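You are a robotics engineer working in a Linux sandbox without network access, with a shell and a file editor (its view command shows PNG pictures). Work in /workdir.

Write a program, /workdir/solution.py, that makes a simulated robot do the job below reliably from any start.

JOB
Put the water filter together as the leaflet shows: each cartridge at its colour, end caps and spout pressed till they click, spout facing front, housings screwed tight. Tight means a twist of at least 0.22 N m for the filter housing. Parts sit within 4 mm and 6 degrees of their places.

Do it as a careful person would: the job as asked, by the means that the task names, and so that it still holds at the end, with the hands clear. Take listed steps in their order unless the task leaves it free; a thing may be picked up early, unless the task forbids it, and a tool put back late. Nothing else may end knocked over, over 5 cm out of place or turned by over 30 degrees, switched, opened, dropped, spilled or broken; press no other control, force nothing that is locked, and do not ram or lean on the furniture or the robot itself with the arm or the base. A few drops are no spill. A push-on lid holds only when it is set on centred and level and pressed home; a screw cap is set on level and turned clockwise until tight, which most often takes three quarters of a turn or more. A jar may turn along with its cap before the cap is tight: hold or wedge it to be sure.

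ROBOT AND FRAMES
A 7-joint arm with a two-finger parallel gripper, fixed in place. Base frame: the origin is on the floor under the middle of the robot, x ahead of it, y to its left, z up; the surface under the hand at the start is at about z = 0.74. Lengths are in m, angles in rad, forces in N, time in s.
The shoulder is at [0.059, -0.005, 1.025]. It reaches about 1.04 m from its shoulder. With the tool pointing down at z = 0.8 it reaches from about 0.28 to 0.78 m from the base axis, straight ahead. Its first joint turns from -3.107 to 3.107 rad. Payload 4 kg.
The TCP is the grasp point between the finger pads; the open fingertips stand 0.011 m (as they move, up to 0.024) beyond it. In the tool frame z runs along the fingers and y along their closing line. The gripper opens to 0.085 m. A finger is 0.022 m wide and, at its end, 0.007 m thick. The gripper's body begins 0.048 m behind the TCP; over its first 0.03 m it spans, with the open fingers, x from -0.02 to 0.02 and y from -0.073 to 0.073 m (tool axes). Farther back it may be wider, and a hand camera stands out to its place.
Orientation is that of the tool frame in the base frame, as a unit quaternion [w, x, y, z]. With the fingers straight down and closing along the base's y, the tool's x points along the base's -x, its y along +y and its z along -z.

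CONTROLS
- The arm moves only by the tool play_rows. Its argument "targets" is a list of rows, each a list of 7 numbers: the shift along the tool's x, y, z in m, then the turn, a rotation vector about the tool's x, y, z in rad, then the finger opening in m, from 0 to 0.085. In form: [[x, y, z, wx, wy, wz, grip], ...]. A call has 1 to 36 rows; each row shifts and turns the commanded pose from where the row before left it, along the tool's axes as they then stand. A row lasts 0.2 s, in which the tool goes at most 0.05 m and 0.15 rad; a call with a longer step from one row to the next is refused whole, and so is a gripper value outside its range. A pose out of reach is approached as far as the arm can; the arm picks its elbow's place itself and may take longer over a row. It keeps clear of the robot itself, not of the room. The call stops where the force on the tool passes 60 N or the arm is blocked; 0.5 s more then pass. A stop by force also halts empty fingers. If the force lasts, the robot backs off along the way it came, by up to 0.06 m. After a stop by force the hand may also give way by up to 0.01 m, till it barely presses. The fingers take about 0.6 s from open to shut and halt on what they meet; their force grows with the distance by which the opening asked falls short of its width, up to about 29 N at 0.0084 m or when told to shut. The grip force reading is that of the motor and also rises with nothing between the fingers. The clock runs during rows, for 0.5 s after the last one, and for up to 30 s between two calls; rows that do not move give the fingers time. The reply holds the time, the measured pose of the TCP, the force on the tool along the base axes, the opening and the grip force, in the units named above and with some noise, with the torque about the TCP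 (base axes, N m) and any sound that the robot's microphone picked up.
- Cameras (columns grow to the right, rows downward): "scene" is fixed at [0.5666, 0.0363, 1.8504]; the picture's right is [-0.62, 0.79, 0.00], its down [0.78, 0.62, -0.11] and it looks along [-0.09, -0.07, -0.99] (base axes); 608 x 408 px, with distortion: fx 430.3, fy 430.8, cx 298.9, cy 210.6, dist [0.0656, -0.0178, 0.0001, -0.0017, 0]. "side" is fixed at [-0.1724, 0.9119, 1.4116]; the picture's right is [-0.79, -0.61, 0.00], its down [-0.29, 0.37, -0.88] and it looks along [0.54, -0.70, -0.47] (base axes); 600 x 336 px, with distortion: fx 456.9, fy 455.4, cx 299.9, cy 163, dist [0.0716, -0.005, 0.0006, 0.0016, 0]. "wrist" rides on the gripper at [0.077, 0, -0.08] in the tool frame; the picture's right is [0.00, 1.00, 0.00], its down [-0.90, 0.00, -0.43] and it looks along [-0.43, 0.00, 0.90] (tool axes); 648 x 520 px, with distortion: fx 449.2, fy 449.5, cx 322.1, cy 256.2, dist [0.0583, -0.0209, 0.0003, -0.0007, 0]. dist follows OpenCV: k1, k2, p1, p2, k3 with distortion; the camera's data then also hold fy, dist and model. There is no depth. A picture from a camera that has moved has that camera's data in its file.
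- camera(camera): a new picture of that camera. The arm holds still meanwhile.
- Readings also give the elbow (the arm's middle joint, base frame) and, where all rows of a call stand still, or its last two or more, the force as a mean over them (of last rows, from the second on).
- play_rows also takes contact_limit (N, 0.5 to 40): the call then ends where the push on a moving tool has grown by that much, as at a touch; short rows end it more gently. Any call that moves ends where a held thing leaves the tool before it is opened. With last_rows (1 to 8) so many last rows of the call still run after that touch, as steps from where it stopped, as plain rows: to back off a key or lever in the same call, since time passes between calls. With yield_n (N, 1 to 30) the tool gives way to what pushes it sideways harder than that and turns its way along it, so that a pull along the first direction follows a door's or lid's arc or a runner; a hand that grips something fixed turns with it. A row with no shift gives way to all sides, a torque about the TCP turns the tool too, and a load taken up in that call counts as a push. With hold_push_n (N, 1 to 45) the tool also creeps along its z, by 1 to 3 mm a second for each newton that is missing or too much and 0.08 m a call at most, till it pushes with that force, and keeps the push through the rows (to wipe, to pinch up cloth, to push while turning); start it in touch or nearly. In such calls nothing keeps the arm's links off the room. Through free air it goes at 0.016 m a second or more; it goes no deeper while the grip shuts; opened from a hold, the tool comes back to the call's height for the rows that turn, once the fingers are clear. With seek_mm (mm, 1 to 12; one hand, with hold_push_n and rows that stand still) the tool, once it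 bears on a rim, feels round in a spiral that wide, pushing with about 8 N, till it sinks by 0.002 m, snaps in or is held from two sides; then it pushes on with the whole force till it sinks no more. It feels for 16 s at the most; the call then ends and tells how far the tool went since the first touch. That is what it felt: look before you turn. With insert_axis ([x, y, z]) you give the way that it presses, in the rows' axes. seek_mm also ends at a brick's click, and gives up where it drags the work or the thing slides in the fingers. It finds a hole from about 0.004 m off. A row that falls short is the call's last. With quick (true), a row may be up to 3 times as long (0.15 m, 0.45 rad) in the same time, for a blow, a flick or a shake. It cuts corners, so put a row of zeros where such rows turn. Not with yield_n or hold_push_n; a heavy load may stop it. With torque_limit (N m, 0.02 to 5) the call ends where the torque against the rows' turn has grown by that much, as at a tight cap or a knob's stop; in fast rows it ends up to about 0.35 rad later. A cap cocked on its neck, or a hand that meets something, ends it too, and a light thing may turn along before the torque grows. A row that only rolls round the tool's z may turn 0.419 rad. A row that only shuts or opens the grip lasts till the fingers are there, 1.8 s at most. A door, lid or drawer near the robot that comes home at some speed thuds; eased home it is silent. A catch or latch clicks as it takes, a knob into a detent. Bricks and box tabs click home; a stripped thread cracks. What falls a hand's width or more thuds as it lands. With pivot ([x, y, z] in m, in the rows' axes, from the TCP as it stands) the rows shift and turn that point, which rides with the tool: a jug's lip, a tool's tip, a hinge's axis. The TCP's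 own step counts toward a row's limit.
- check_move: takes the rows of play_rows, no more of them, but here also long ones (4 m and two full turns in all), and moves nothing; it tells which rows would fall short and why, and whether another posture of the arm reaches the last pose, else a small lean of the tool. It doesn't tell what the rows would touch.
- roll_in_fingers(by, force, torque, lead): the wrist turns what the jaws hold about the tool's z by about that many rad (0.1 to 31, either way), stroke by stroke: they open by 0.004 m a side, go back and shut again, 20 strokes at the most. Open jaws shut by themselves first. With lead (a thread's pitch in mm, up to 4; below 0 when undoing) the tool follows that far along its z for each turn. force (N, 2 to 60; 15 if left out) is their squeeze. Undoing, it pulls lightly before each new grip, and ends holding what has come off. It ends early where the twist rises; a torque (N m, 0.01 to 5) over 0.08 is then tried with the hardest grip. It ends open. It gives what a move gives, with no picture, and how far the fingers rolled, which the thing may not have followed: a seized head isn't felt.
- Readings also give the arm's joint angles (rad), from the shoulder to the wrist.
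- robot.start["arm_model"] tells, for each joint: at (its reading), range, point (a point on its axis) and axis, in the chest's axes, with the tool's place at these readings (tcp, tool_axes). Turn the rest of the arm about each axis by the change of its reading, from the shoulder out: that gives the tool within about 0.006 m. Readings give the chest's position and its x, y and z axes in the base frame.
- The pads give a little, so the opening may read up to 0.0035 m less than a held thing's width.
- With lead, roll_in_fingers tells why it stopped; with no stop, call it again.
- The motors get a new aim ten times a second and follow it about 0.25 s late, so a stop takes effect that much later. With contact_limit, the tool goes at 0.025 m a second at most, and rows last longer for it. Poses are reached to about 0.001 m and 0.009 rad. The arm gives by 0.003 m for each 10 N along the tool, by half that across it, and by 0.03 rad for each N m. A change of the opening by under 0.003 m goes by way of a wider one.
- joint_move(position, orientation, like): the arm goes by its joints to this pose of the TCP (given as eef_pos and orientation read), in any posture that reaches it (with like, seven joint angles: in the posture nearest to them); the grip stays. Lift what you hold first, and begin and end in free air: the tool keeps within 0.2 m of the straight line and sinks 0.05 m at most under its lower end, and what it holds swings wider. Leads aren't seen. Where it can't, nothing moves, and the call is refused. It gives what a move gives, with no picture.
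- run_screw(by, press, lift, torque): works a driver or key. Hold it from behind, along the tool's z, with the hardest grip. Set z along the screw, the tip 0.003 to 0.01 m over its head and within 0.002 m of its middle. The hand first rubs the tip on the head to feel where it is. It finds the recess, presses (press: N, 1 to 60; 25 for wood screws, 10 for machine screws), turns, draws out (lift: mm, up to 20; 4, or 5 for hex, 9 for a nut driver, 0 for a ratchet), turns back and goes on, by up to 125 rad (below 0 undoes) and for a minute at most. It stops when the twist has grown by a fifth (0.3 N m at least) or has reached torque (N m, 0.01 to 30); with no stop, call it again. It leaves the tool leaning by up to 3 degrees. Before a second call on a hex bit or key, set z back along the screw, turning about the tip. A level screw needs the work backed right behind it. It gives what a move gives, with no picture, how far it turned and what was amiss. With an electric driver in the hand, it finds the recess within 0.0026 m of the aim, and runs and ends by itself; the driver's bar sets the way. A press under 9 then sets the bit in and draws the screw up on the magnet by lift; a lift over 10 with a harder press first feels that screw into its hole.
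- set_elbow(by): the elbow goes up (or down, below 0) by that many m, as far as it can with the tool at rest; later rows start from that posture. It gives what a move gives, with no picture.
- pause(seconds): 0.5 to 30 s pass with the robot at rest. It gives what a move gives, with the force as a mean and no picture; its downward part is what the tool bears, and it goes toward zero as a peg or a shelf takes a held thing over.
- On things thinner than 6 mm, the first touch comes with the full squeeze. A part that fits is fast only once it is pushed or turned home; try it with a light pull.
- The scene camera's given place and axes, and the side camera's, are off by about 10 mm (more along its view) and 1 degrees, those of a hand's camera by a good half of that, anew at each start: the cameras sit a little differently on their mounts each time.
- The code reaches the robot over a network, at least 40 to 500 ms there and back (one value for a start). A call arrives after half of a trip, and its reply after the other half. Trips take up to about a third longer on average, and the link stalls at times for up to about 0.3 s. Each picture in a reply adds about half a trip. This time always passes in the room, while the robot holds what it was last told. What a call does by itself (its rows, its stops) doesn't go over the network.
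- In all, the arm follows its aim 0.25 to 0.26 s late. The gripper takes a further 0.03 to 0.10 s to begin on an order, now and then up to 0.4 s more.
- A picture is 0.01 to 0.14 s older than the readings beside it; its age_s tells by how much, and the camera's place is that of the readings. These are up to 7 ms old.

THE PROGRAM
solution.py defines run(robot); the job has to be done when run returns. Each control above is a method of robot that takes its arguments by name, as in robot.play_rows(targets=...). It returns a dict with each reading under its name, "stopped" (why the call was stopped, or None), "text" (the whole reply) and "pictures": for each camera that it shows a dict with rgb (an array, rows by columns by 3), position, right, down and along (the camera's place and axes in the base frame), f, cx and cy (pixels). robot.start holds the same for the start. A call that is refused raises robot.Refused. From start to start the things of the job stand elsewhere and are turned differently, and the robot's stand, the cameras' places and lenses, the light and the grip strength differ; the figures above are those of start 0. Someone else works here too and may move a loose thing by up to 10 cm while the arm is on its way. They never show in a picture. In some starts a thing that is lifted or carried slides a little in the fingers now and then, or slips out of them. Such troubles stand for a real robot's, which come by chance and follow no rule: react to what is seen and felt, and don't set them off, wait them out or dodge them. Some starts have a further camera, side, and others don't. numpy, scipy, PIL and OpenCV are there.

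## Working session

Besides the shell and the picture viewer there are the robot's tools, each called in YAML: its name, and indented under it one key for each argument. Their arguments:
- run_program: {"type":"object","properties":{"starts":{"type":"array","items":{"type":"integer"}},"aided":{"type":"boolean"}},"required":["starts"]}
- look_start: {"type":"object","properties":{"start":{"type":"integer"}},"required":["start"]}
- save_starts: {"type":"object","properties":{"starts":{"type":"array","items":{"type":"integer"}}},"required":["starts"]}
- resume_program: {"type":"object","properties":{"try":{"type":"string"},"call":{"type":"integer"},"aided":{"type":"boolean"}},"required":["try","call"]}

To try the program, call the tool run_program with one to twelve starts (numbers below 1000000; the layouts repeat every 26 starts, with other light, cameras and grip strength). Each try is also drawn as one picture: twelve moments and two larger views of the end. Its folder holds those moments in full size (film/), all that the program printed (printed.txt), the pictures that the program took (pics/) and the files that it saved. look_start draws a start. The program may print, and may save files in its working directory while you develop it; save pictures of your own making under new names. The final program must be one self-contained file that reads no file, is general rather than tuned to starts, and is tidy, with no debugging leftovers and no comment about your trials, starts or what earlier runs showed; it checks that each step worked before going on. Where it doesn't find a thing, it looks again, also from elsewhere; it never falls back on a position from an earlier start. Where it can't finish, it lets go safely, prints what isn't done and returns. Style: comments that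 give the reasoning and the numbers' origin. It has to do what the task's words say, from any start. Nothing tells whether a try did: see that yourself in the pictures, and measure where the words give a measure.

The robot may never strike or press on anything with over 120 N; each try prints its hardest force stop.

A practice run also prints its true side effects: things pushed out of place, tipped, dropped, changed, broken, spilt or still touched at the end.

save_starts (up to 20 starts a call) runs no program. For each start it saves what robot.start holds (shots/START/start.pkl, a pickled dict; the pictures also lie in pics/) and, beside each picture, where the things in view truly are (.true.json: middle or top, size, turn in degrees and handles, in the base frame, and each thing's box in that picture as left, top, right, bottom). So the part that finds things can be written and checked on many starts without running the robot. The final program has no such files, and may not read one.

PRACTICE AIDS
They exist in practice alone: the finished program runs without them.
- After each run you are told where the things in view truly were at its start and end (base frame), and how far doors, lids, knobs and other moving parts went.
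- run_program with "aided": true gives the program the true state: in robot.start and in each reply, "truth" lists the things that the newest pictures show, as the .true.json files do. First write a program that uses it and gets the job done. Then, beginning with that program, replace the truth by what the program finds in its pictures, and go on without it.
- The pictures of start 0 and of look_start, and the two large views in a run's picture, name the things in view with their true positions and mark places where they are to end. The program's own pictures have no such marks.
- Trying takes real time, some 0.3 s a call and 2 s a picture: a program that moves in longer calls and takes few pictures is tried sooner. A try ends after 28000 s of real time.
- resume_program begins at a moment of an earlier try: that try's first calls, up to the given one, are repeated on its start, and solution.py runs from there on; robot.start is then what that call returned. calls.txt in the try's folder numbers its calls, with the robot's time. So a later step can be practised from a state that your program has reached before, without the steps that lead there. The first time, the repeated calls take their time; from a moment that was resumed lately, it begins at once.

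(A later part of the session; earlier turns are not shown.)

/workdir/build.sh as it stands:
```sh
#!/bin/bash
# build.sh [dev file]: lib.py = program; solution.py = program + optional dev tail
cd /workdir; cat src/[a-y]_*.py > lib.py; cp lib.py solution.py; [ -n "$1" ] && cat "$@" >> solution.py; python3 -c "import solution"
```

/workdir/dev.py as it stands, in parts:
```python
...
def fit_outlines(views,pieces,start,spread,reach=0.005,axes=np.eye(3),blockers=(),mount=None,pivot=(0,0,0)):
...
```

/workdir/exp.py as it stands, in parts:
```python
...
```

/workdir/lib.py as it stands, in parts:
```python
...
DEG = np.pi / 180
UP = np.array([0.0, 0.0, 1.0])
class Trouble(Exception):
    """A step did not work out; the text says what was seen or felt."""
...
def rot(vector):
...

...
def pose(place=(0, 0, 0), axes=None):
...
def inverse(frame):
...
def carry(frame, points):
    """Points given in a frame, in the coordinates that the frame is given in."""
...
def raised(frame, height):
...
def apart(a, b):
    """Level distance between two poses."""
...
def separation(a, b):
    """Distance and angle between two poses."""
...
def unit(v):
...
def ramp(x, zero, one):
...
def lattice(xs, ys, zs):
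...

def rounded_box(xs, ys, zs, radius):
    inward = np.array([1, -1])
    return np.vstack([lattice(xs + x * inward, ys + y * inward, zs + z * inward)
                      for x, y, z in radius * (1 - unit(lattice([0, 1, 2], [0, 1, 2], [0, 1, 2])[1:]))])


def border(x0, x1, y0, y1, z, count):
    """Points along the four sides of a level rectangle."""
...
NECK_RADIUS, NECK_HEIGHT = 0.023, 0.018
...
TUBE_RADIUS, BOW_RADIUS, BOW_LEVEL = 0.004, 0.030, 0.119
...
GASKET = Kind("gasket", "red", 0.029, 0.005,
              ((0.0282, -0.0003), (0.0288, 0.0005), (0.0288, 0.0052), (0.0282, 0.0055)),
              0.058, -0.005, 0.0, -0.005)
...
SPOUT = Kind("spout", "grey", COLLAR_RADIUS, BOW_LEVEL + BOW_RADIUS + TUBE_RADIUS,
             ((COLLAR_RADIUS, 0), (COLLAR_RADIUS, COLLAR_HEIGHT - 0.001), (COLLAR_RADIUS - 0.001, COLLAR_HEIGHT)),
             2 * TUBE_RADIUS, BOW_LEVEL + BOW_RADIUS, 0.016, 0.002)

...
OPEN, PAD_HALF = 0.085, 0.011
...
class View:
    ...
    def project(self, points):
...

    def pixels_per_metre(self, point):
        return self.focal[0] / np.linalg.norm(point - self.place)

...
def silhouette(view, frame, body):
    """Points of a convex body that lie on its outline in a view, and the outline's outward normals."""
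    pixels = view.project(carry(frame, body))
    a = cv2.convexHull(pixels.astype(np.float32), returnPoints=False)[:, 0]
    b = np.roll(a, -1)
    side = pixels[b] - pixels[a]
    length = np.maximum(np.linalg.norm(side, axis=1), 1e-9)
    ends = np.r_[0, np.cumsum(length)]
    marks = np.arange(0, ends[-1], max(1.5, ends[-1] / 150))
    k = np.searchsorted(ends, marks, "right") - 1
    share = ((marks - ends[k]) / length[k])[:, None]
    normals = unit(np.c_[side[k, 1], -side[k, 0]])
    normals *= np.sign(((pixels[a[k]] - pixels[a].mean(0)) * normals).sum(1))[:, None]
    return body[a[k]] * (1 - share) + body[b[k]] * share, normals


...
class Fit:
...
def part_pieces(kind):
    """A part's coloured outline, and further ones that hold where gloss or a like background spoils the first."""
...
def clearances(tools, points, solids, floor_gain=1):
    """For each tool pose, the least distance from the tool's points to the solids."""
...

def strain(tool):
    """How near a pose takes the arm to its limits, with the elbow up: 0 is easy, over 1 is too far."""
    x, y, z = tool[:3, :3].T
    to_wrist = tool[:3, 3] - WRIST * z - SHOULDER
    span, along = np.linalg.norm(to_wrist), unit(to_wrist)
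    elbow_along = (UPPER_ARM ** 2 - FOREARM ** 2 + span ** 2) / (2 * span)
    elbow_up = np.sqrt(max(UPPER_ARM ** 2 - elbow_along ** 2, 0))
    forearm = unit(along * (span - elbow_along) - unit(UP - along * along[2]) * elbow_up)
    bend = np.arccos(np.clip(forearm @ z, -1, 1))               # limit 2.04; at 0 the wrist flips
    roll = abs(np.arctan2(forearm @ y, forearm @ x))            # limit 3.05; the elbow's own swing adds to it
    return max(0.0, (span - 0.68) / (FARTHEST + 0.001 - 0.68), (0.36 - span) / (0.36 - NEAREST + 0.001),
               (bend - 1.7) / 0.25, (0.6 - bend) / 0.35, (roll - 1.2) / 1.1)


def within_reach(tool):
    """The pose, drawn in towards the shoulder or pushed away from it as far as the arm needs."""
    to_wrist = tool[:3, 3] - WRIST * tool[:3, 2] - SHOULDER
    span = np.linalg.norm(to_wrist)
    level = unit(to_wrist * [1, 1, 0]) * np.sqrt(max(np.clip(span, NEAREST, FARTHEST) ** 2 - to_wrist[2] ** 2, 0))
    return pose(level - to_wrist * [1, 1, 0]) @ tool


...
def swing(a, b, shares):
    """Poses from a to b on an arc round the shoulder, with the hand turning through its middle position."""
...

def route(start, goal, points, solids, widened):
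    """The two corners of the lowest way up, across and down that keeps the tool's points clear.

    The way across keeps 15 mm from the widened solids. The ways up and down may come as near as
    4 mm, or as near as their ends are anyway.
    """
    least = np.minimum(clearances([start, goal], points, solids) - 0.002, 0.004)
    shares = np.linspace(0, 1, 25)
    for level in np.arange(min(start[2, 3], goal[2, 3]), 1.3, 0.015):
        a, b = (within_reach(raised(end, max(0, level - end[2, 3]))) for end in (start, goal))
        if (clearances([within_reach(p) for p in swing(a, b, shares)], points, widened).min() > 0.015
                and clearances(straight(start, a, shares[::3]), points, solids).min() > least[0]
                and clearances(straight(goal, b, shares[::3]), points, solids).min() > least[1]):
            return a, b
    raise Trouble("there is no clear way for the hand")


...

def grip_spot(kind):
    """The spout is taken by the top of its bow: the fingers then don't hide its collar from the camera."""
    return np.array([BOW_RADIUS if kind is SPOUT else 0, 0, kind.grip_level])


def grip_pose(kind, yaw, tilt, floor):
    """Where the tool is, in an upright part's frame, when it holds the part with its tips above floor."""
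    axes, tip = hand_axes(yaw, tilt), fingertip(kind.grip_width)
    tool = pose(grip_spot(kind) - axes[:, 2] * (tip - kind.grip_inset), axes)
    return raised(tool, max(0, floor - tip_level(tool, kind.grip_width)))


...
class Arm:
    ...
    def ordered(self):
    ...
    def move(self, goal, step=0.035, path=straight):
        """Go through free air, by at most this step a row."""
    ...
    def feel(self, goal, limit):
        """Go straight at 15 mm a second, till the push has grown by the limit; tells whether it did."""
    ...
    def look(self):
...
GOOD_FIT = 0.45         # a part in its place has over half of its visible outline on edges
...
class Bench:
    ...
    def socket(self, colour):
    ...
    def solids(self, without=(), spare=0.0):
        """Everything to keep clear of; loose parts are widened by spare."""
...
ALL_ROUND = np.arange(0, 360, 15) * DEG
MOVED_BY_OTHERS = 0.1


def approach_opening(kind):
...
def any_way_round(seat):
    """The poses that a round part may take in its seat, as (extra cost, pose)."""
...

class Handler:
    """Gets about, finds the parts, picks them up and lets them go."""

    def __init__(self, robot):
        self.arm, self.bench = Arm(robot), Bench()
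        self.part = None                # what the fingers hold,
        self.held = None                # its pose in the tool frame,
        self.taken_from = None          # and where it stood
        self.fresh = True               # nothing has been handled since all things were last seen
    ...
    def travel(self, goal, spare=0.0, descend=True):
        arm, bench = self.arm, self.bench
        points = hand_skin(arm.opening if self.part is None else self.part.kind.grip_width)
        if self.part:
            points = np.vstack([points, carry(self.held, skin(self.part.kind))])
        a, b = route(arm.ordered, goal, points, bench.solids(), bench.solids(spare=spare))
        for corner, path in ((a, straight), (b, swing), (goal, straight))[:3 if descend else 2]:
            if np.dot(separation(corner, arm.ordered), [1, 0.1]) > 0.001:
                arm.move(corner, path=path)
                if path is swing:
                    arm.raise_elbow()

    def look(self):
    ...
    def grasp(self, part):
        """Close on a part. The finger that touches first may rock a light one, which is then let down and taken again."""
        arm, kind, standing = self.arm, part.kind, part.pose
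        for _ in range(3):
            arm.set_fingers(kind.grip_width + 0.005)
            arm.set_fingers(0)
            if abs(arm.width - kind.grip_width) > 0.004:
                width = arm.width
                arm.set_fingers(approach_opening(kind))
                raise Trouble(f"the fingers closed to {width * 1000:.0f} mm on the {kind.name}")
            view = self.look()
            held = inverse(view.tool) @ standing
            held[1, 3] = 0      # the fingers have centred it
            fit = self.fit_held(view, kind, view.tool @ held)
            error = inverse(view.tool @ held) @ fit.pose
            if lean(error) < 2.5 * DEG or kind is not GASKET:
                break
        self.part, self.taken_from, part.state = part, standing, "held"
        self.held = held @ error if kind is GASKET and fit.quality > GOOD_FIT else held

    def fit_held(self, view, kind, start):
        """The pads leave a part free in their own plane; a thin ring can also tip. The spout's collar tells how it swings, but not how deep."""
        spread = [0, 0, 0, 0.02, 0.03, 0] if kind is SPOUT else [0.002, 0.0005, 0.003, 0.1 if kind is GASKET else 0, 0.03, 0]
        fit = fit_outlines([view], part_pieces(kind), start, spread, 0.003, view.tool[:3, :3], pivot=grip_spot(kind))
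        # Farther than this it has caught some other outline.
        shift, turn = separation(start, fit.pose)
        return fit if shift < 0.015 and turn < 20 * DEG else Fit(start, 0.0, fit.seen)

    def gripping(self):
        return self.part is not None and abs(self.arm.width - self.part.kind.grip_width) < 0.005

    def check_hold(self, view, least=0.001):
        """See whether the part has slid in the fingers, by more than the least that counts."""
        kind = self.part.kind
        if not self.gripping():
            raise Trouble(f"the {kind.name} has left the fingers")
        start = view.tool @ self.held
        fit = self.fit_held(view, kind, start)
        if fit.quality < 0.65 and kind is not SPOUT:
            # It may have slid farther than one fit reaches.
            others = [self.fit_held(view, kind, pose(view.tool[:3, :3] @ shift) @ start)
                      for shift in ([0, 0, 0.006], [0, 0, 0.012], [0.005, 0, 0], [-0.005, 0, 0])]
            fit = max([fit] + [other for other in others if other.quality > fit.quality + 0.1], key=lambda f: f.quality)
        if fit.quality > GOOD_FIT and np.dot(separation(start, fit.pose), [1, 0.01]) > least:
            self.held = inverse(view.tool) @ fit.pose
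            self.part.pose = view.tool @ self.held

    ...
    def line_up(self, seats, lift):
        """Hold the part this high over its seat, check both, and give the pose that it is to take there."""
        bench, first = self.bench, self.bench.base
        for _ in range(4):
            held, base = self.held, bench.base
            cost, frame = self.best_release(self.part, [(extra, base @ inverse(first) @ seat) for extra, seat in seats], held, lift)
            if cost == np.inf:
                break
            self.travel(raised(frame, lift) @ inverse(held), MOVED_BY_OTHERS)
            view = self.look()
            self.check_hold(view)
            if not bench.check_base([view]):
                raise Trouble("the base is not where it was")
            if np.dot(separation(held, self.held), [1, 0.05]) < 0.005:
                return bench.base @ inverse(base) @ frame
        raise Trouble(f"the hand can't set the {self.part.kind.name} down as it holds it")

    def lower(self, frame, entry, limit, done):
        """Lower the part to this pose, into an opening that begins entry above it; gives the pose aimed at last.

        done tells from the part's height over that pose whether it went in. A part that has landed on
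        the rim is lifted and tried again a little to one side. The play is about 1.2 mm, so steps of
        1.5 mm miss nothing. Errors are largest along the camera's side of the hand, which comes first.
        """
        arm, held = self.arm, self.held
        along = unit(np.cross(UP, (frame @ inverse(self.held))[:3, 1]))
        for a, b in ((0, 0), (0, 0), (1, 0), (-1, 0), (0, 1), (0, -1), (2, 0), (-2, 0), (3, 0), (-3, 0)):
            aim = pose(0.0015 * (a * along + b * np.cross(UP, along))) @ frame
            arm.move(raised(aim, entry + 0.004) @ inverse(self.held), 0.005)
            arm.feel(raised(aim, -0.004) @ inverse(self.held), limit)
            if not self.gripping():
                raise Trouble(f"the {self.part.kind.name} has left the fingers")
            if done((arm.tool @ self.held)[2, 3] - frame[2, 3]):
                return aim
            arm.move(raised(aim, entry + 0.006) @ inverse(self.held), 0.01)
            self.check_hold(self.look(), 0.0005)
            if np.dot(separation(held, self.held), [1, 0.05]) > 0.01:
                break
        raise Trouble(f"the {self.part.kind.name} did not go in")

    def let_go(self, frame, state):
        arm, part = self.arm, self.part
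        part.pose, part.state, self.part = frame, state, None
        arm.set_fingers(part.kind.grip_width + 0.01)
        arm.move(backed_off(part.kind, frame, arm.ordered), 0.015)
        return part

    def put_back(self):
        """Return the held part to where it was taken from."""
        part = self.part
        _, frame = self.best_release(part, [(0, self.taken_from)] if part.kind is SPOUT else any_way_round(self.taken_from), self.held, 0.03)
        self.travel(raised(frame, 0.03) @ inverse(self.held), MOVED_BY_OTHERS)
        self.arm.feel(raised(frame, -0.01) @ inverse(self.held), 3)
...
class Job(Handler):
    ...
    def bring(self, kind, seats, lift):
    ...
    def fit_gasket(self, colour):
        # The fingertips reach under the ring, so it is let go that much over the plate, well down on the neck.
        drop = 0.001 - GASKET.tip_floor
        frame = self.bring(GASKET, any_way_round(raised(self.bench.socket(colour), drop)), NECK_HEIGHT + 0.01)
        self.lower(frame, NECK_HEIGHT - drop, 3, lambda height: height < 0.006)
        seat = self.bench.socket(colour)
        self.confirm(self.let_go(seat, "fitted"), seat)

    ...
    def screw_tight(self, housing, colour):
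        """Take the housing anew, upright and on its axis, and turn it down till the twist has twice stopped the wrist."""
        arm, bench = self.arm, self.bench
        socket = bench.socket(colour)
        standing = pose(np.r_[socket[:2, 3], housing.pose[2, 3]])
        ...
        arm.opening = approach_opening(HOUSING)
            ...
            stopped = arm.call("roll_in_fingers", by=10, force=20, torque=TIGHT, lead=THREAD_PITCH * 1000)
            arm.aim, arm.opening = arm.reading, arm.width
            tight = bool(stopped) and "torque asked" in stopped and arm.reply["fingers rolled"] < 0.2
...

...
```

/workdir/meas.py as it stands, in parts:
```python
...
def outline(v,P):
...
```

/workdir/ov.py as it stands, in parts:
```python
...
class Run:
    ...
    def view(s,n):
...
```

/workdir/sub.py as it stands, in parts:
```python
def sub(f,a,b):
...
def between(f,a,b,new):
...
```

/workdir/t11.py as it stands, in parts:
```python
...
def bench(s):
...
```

View /workdir/v/a.png

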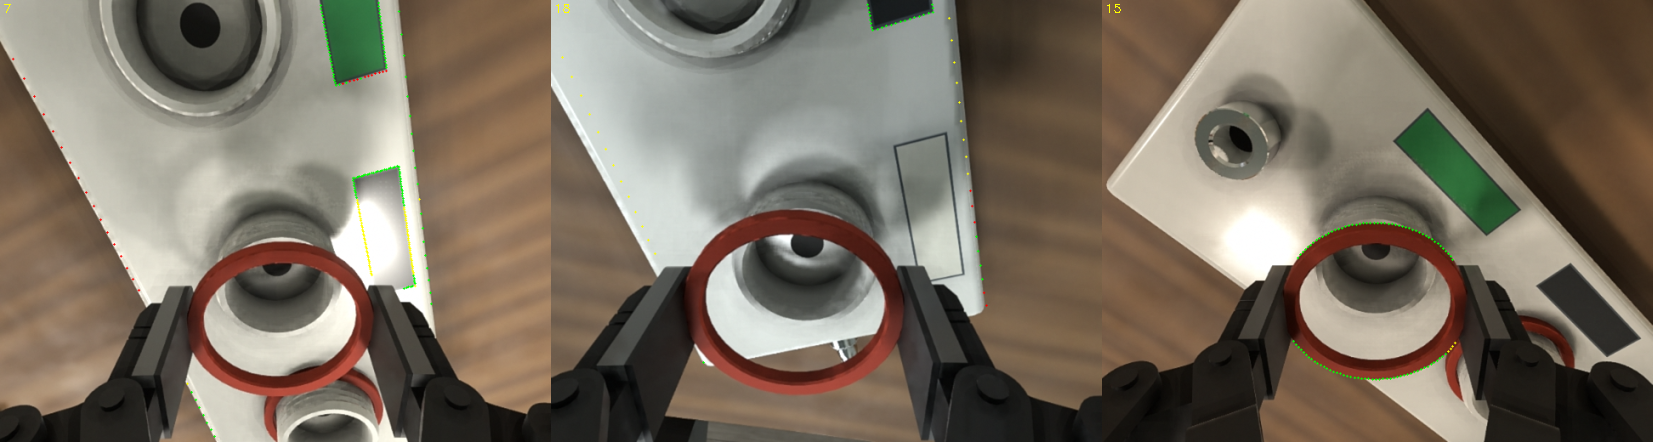

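```bash
cd /workdir; cat sub.py; cp -r src src_018; cat > e1.py <<'E'
from sub import *
# --- outlines of bodies that reach far beyond the picture
sub(C,'''    pixels = view.project(carry(frame, body))
    a = cv2''','''    near = view.before_lens(carry(frame, body))
    body = body[near] if near.sum() > 2 else body
    pixels = view.project(carry(frame, body))
    a = cv2''')
sub(C,'''    def pixels_per_metre(''','''    def before_lens(self, points):
        """Which points lie in the picture or not far outside it, where project() is true."""
        q = (points - self.place) @ self.camera[:3, :3]
        return abs(q[:, :2]).max(1) < 1.3 * q[:, 2]

    def pixels_per_metre(''')
sub(A,'''def rounded_box(xs, ys, zs, radius):
    inward = np.array([1, -1])
    return np.vstack([lattice(xs + x * inward, ys + y * inward, zs + z * inward)
''','''def rounded_box(xs, ys, zs, radius):
    """Points along the edges of a box, about 20 mm apart."""
    inward, count = np.array([1, -1]), 2 + int(np.ptp(xs) / 0.02)
    return np.vstack([border(*(xs + x * inward), *(ys + y * inward), level, count)
''')
sub(A,'''for x, y, z in radius * (1 - unit(lattice([0, 1, 2], [0, 1, 2], [0, 1, 2])[1:]))])''','''for x, y, z in radius * (1 - unit(lattice([0, 1, 2], [0, 1, 2], [0, 1, 2])[1:]))
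                      for level in zs + z * inward])''')
# --- spout gripped over its centre of mass
sub(B,"2 * TUBE_RADIUS, BOW_LEVEL + BOW_RADIUS, 0.016, 0.002)","2 * TUBE_RADIUS, 0.141, 0.017, 0.002)")
between(D,'def grip_spot','def grip_pose','''def grip_spot(kind):
    """The spout is taken by its bow, over its centre of mass (10 mm from the stem): there it has no cause to swing."""
    return np.array([0.01 if kind is SPOUT else 0, 0, kind.grip_level])


''')
# --- reach
sub(D,'''def strain(tool):
    """How near a pose takes the arm to its limits, with the elbow up: 0 is easy, over 1 is too far."""
''','''def posture(tool):
    """With the elbow up: how far the wrist is from the shoulder, how much it bends, and how far the hand rolls."""
''')
sub(D,'''    bend = np.arccos(np.clip(forearm @ z, -1, 1))               # limit 2.04; at 0 the wrist flips
    roll = abs(np.arctan2(forearm @ y, forearm @ x))            # limit 3.05; the elbow's own swing adds to it
''','''    return span, np.arccos(np.clip(forearm @ z, -1, 1)), abs(np.arctan2(forearm @ y, forearm @ x))


def strain(tool):
    """How near a pose takes the arm to its limits: 0 is easy, over 1 is too far.

    The bend ends at 2.04, and at 0 the wrist flips. The roll ends at 3.05, and the elbow's own swing adds to it.
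    """
    span, bend, roll = posture(tool)
''')
sub(D,'''    return pose(level - to_wrist * [1, 1, 0]) @ tool
''','''    tool = pose(level - to_wrist * [1, 1, 0]) @ tool
    # A high hand bends the wrist the less, the nearer it is.
    for _ in range(40):
        if posture(tool)[1] > 1.98:
            tool = pose(-0.004 * unit(level)) @ tool
    return tool
''')
sub(D,'def route(start, goal, points, solids, widened):','def route(start, goal, points, solids, widened, room):')
sub(D,'The way across keeps 15 mm from the widened solids. The ways','The way across keeps 15 mm from the widened solids, with this much more room below. The ways')
sub(D,'clearances([within_reach(p) for p in swing(a, b, shares)], points, widened)','clearances([raised(within_reach(p), -room) for p in swing(a, b, shares)], points, widened)')
sub(G,'bench.solids(), bench.solids(spare=spare))','bench.solids(), bench.solids(spare=spare), SLIDE if self.part else 0)')
sub(G,'MOVED_BY_OTHERS = 0.1\n','MOVED_BY_OTHERS = 0.1\nSLIDE = 0.025           # room under a carried part, should it slide down in the fingers\n')
sub(H,'arm.aim, arm.opening = arm.reading, arm.width','arm.aim, arm.opening = arm.reading, min(arm.width, OPEN)')
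# --- in hand
sub(G,'''            held = inverse(view.tool) @ standing
            held[1, 3] = 0      # the fingers have centred it
''','''            held = between_pads(kind, inverse(view.tool) @ standing)
''')
sub(G,'''class Handler:''','''def between_pads(kind, held):
    """A part's pose in the tool frame, once the closing fingers have centred it and turned it flat to the pads."""
    flat = unit(held[:3, 1] * [0, 1, 0]) if kind is SPOUT else unit(held[:3, 2] * [1, 0, 1])
    result = pose(held[:3, 3] * [1, 0, 1], rot(np.cross(held[:3, 1 if kind is SPOUT else 2], flat)) @ held[:3, :3])
    return result


class Handler:''')
between(G,'    def fit_held','    def gripping','''    def fit_held(self, view, kind, start):
        """The pads leave a part free in their own plane; a thin ring can also tip."""
        spread = [0.002, 0.0005, 0.003, 0.1 if kind is GASKET else 0, 0.03, 0]
        fit = fit_outlines([view], part_pieces(kind), start, spread, 0.003, view.tool[:3, :3], pivot=grip_spot(kind))
        # Farther than this it has caught some other outline.
        shift, turn = separation(start, fit.pose)
        return fit if shift < 0.015 and turn < 20 * DEG else Fit(start, 0.0, fit.seen)

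''')
between(G,'        start = view.tool @ self.held\n','        if fit.quality > GOOD_FIT and np.dot(separation(start','''        start = view.tool @ self.held
        fit = self.fit_held(view, kind, start)
        if kind is SPOUT:
            return
        # It may have slid farther than one fit reaches, which it does downwards.
        for drop in np.arange(0.005, min(kind.height, 0.05), 0.005):
            if fit.quality < 0.8:
                other = self.fit_held(view, kind, raised(start, -drop))
                fit = other if other.quality > fit.quality + 0.1 else fit
''')
sub(G,"self.travel(raised(frame, lift) @ inverse(held), MOVED_BY_OTHERS)","self.travel(within_reach(raised(frame, lift + SLIDE) @ inverse(held)), MOVED_BY_OTHERS)")
between(G,'    def lower(','    def let_go','''    def lower(self, frame, entry, limit, done):
        """Lower the part to this pose, into an opening that begins entry above it; gives the pose aimed at last.

        done tells from the part's height over that pose whether it went in. A part that has landed on the
        rim is lifted and tried where the opening is now likeliest: the play is about 1 mm, so each miss rules
        out a disc of that radius. Errors are largest along the pads, and now and then several times the usual.
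        """
        arm, held = self.arm, self.held
        along = unit(np.cross(UP, (frame @ inverse(held))[:3, 1]))
        steps = lattice(np.arange(-40, 41) * 0.0003, np.arange(-12, 13) * 0.0003, [0])
        offsets = steps @ np.array([along, np.cross(UP, along), UP])
        prior = (1 + (steps[:, 0] / 0.002) ** 2) ** -1.2 * np.exp(-0.5 * (steps[:, 1] / 0.001) ** 2)
        chance = prior
        for _ in range(30 if self.part.kind is SPOUT else 12):
            best = ndimage.gaussian_filter(chance.reshape(81, 25), 2).argmax()
            aim = pose(offsets[best]) @ frame
            over = raised(aim, entry + 0.004) @ inverse(self.held)
            arm.move(raised(over, max(0, arm.ordered[2, 3] - over[2, 3] - 0.004)), 0.005)
            arm.feel(raised(aim, -0.004) @ inverse(self.held), limit)
            if not self.gripping():
                raise Trouble(f"the {self.part.kind.name} has left the fingers")
            landed = (arm.tool @ self.held - frame)[:3, 3]
            if done(landed[2]):
                return aim
            arm.move(raised(arm.ordered, 0.008 + max(0, entry - landed[2])), 0.01)
            chance = chance * (0.1 + 0.9 * ramp(np.linalg.norm((offsets - landed)[:, :2], axis=1), 0.0005, 0.0013))
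            before = self.held
            self.check_hold(self.look(), 0.001)
            if before is not self.held:
                chance = prior
            if separation(held, self.held)[1] > 8 * DEG:
                break
        raise Trouble(f"the {self.part.kind.name} did not go in")

''')
between(H,'        # The fingertips reach under','        seat = self.bench.socket','''        # The fingertips reach under the ring, so it is let go some way over the plate, though well down on the neck.
        seats = [(50 * drop, frame) for drop in np.arange(0.006, 0.013, 0.002) for _, frame in any_way_round(raised(self.bench.socket(colour), drop))]
        frame = self.bring(GASKET, seats, NECK_HEIGHT + 0.01)
        entry = self.bench.base[2, 3] + NECK_HEIGHT - frame[2, 3]
        self.lower(frame, entry, 3, lambda height: height < entry / 2)
''')
E
python3 e1.py && ./build.sh dev.py exp.py && python3 t11.py | tail -8
```

```text
def sub(f,a,b):
    f='src/'+f if not f.startswith('/') else f
    s=open(f).read(); assert s.count(a)==1,(f,a,s.count(a)); open(f,'w').write(s.replace(a,b))
def between(f,a,b,new):
    f='src/'+f; s=open(f).read(); i=s.index(a); j=s.index(b,i) if b else len(s); open(f,'w').write(s[:i]+new+s[j:])
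A,B,C,D,E,F,G,H='a_geo.py b_parts.py c_see.py d_room.py e_arm.py f_bench.py g_job.py h_steps.py'.split()
18 r 0.81 rel -164 | port r 0.50 rel  -56 [ inf   0.  inf 180.  30.] pick [  0.  inf 180.  30.] vertical place [np.float64(0.0), np.float64(0.9)]
19 r 0.76 rel -165 | port r 0.40 rel   80 [  1.2   0.    0.9 180.   20. ] pick [  0.    0.9 180.   20. ] vertical place [np.float64(0.1), np.float64(0.4)]
20 r 0.72 rel -156 | port r 0.61 rel  -86 [  0.6   0.    0.4 180.   15. ] pick [  0.    0.4 180.   15. ] vertical place [np.float64(0.1), np.float64(0.3)]
21 r 0.77 rel -130 | port r 0.63 rel -100 [  1.1   0.2   0.4 180.   30. ] pick [  0.2   0.4 180.   30. ] vertical place [np.float64(0.3), np.float64(0.1)]
22 r 0.75 rel -112 | port r 0.65 rel -142 [1.7e+00 9.0e-01 1.0e-01 1.8e+02 3.5e+01] pick [  0.7   0.2 180.   40. ] vertical place [inf, np.float64(0.1)]
23 r 0.76 rel -149 | port r 0.61 rel -102 [6.0e-01 1.0e-01 2.0e-01 1.8e+02 2.0e+01] pick [1.0e-01 2.0e-01 1.8e+02 2.0e+01] vertical place [np.float64(0.4), np.float64(0.1)]
24 r 0.68 rel  177 | port r 0.34 rel   93 [  0.3   0.    0.3 180.    5. ] pick [  0.    0.3 180.    5. ] vertical place [np.float64(0.2), np.float64(0.2)]
25 r 0.75 rel -145 | port r 0.59 rel  -80 [9.0e-01 1.0e-01 6.0e-01 1.8e+02 2.0e+01] pick [1.0e-01 6.0e-01 1.8e+02 2.0e+01] vertical place [np.float64(0.1), np.float64(0.3)]
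```

```bash
cd /workdir; cat > e1.py <<'E'
from sub import *
sub(G,'''            over = raised(aim, entry + 0.004) @ inverse(self.held)
            arm.move(raised(over, max(0, arm.ordered[2, 3] - over[2, 3] - 0.004)), 0.005)
            arm.feel(raised(aim, -0.004) @ inverse(self.held), limit)
''','''            for height in (entry + 0.004, -0.004):
                if arm.feel(raised(aim, height) @ inverse(self.held), limit):
                    break
''')
sub(G,'''    result = pose(held[:3, 3] * [1, 0, 1], rot(np.cross(held[:3, 1 if kind is SPOUT else 2], flat)) @ held[:3, :3])
    return result
''','''    return pose(held[:3, 3] * [1, 0, 1], rot(np.cross(held[:3, 1 if kind is SPOUT else 2], flat)) @ held[:3, :3])
''')
E
python3 e1.py && ./build.sh dev.py exp.py && cat slides.py
```

```text
import sys,glob,re
for d in sorted(glob.glob('runs/%s_*'%sys.argv[1]),key=lambda d:int(d.split('start')[1])):
    n=0;out=[];last=-1
    for l in open(d+'/log.txt'):
        if l.startswith('#'): n=int(l.split()[0][1:])
        m=re.search(r'fit (\d+) fit_held<(\w+) (\w+) q=(\S+).* d=(\[.*?\]) r=(\[.*?\])',l)
        if m and n!=last:
            last=n; dd=eval(m[5]); r=eval(m[6])
            if m[2]=='check_hold' and (max(map(abs,dd))>1.5 or max(map(abs,r))>2 or float(m[4])<.5): out.append('%d/f%s %s q%s d%s r%s'%(n,m[1],m[3],m[4],dd,[round(x,1) for x in r[:2]]))
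        if 'heard' in l and 'snap' not in l or 'left the tool' in l and l[0]=='#': out.append('%d %s'%(n,re.sub(r'\[\(.*?\)\]| j=\[.*?\]|; the comm.*|F=.*?M=\[.*?\]','',l.strip())[5:170]))
    print(d[9:],*[o.replace(', ',',') for o in out],sep='\n   ')
```

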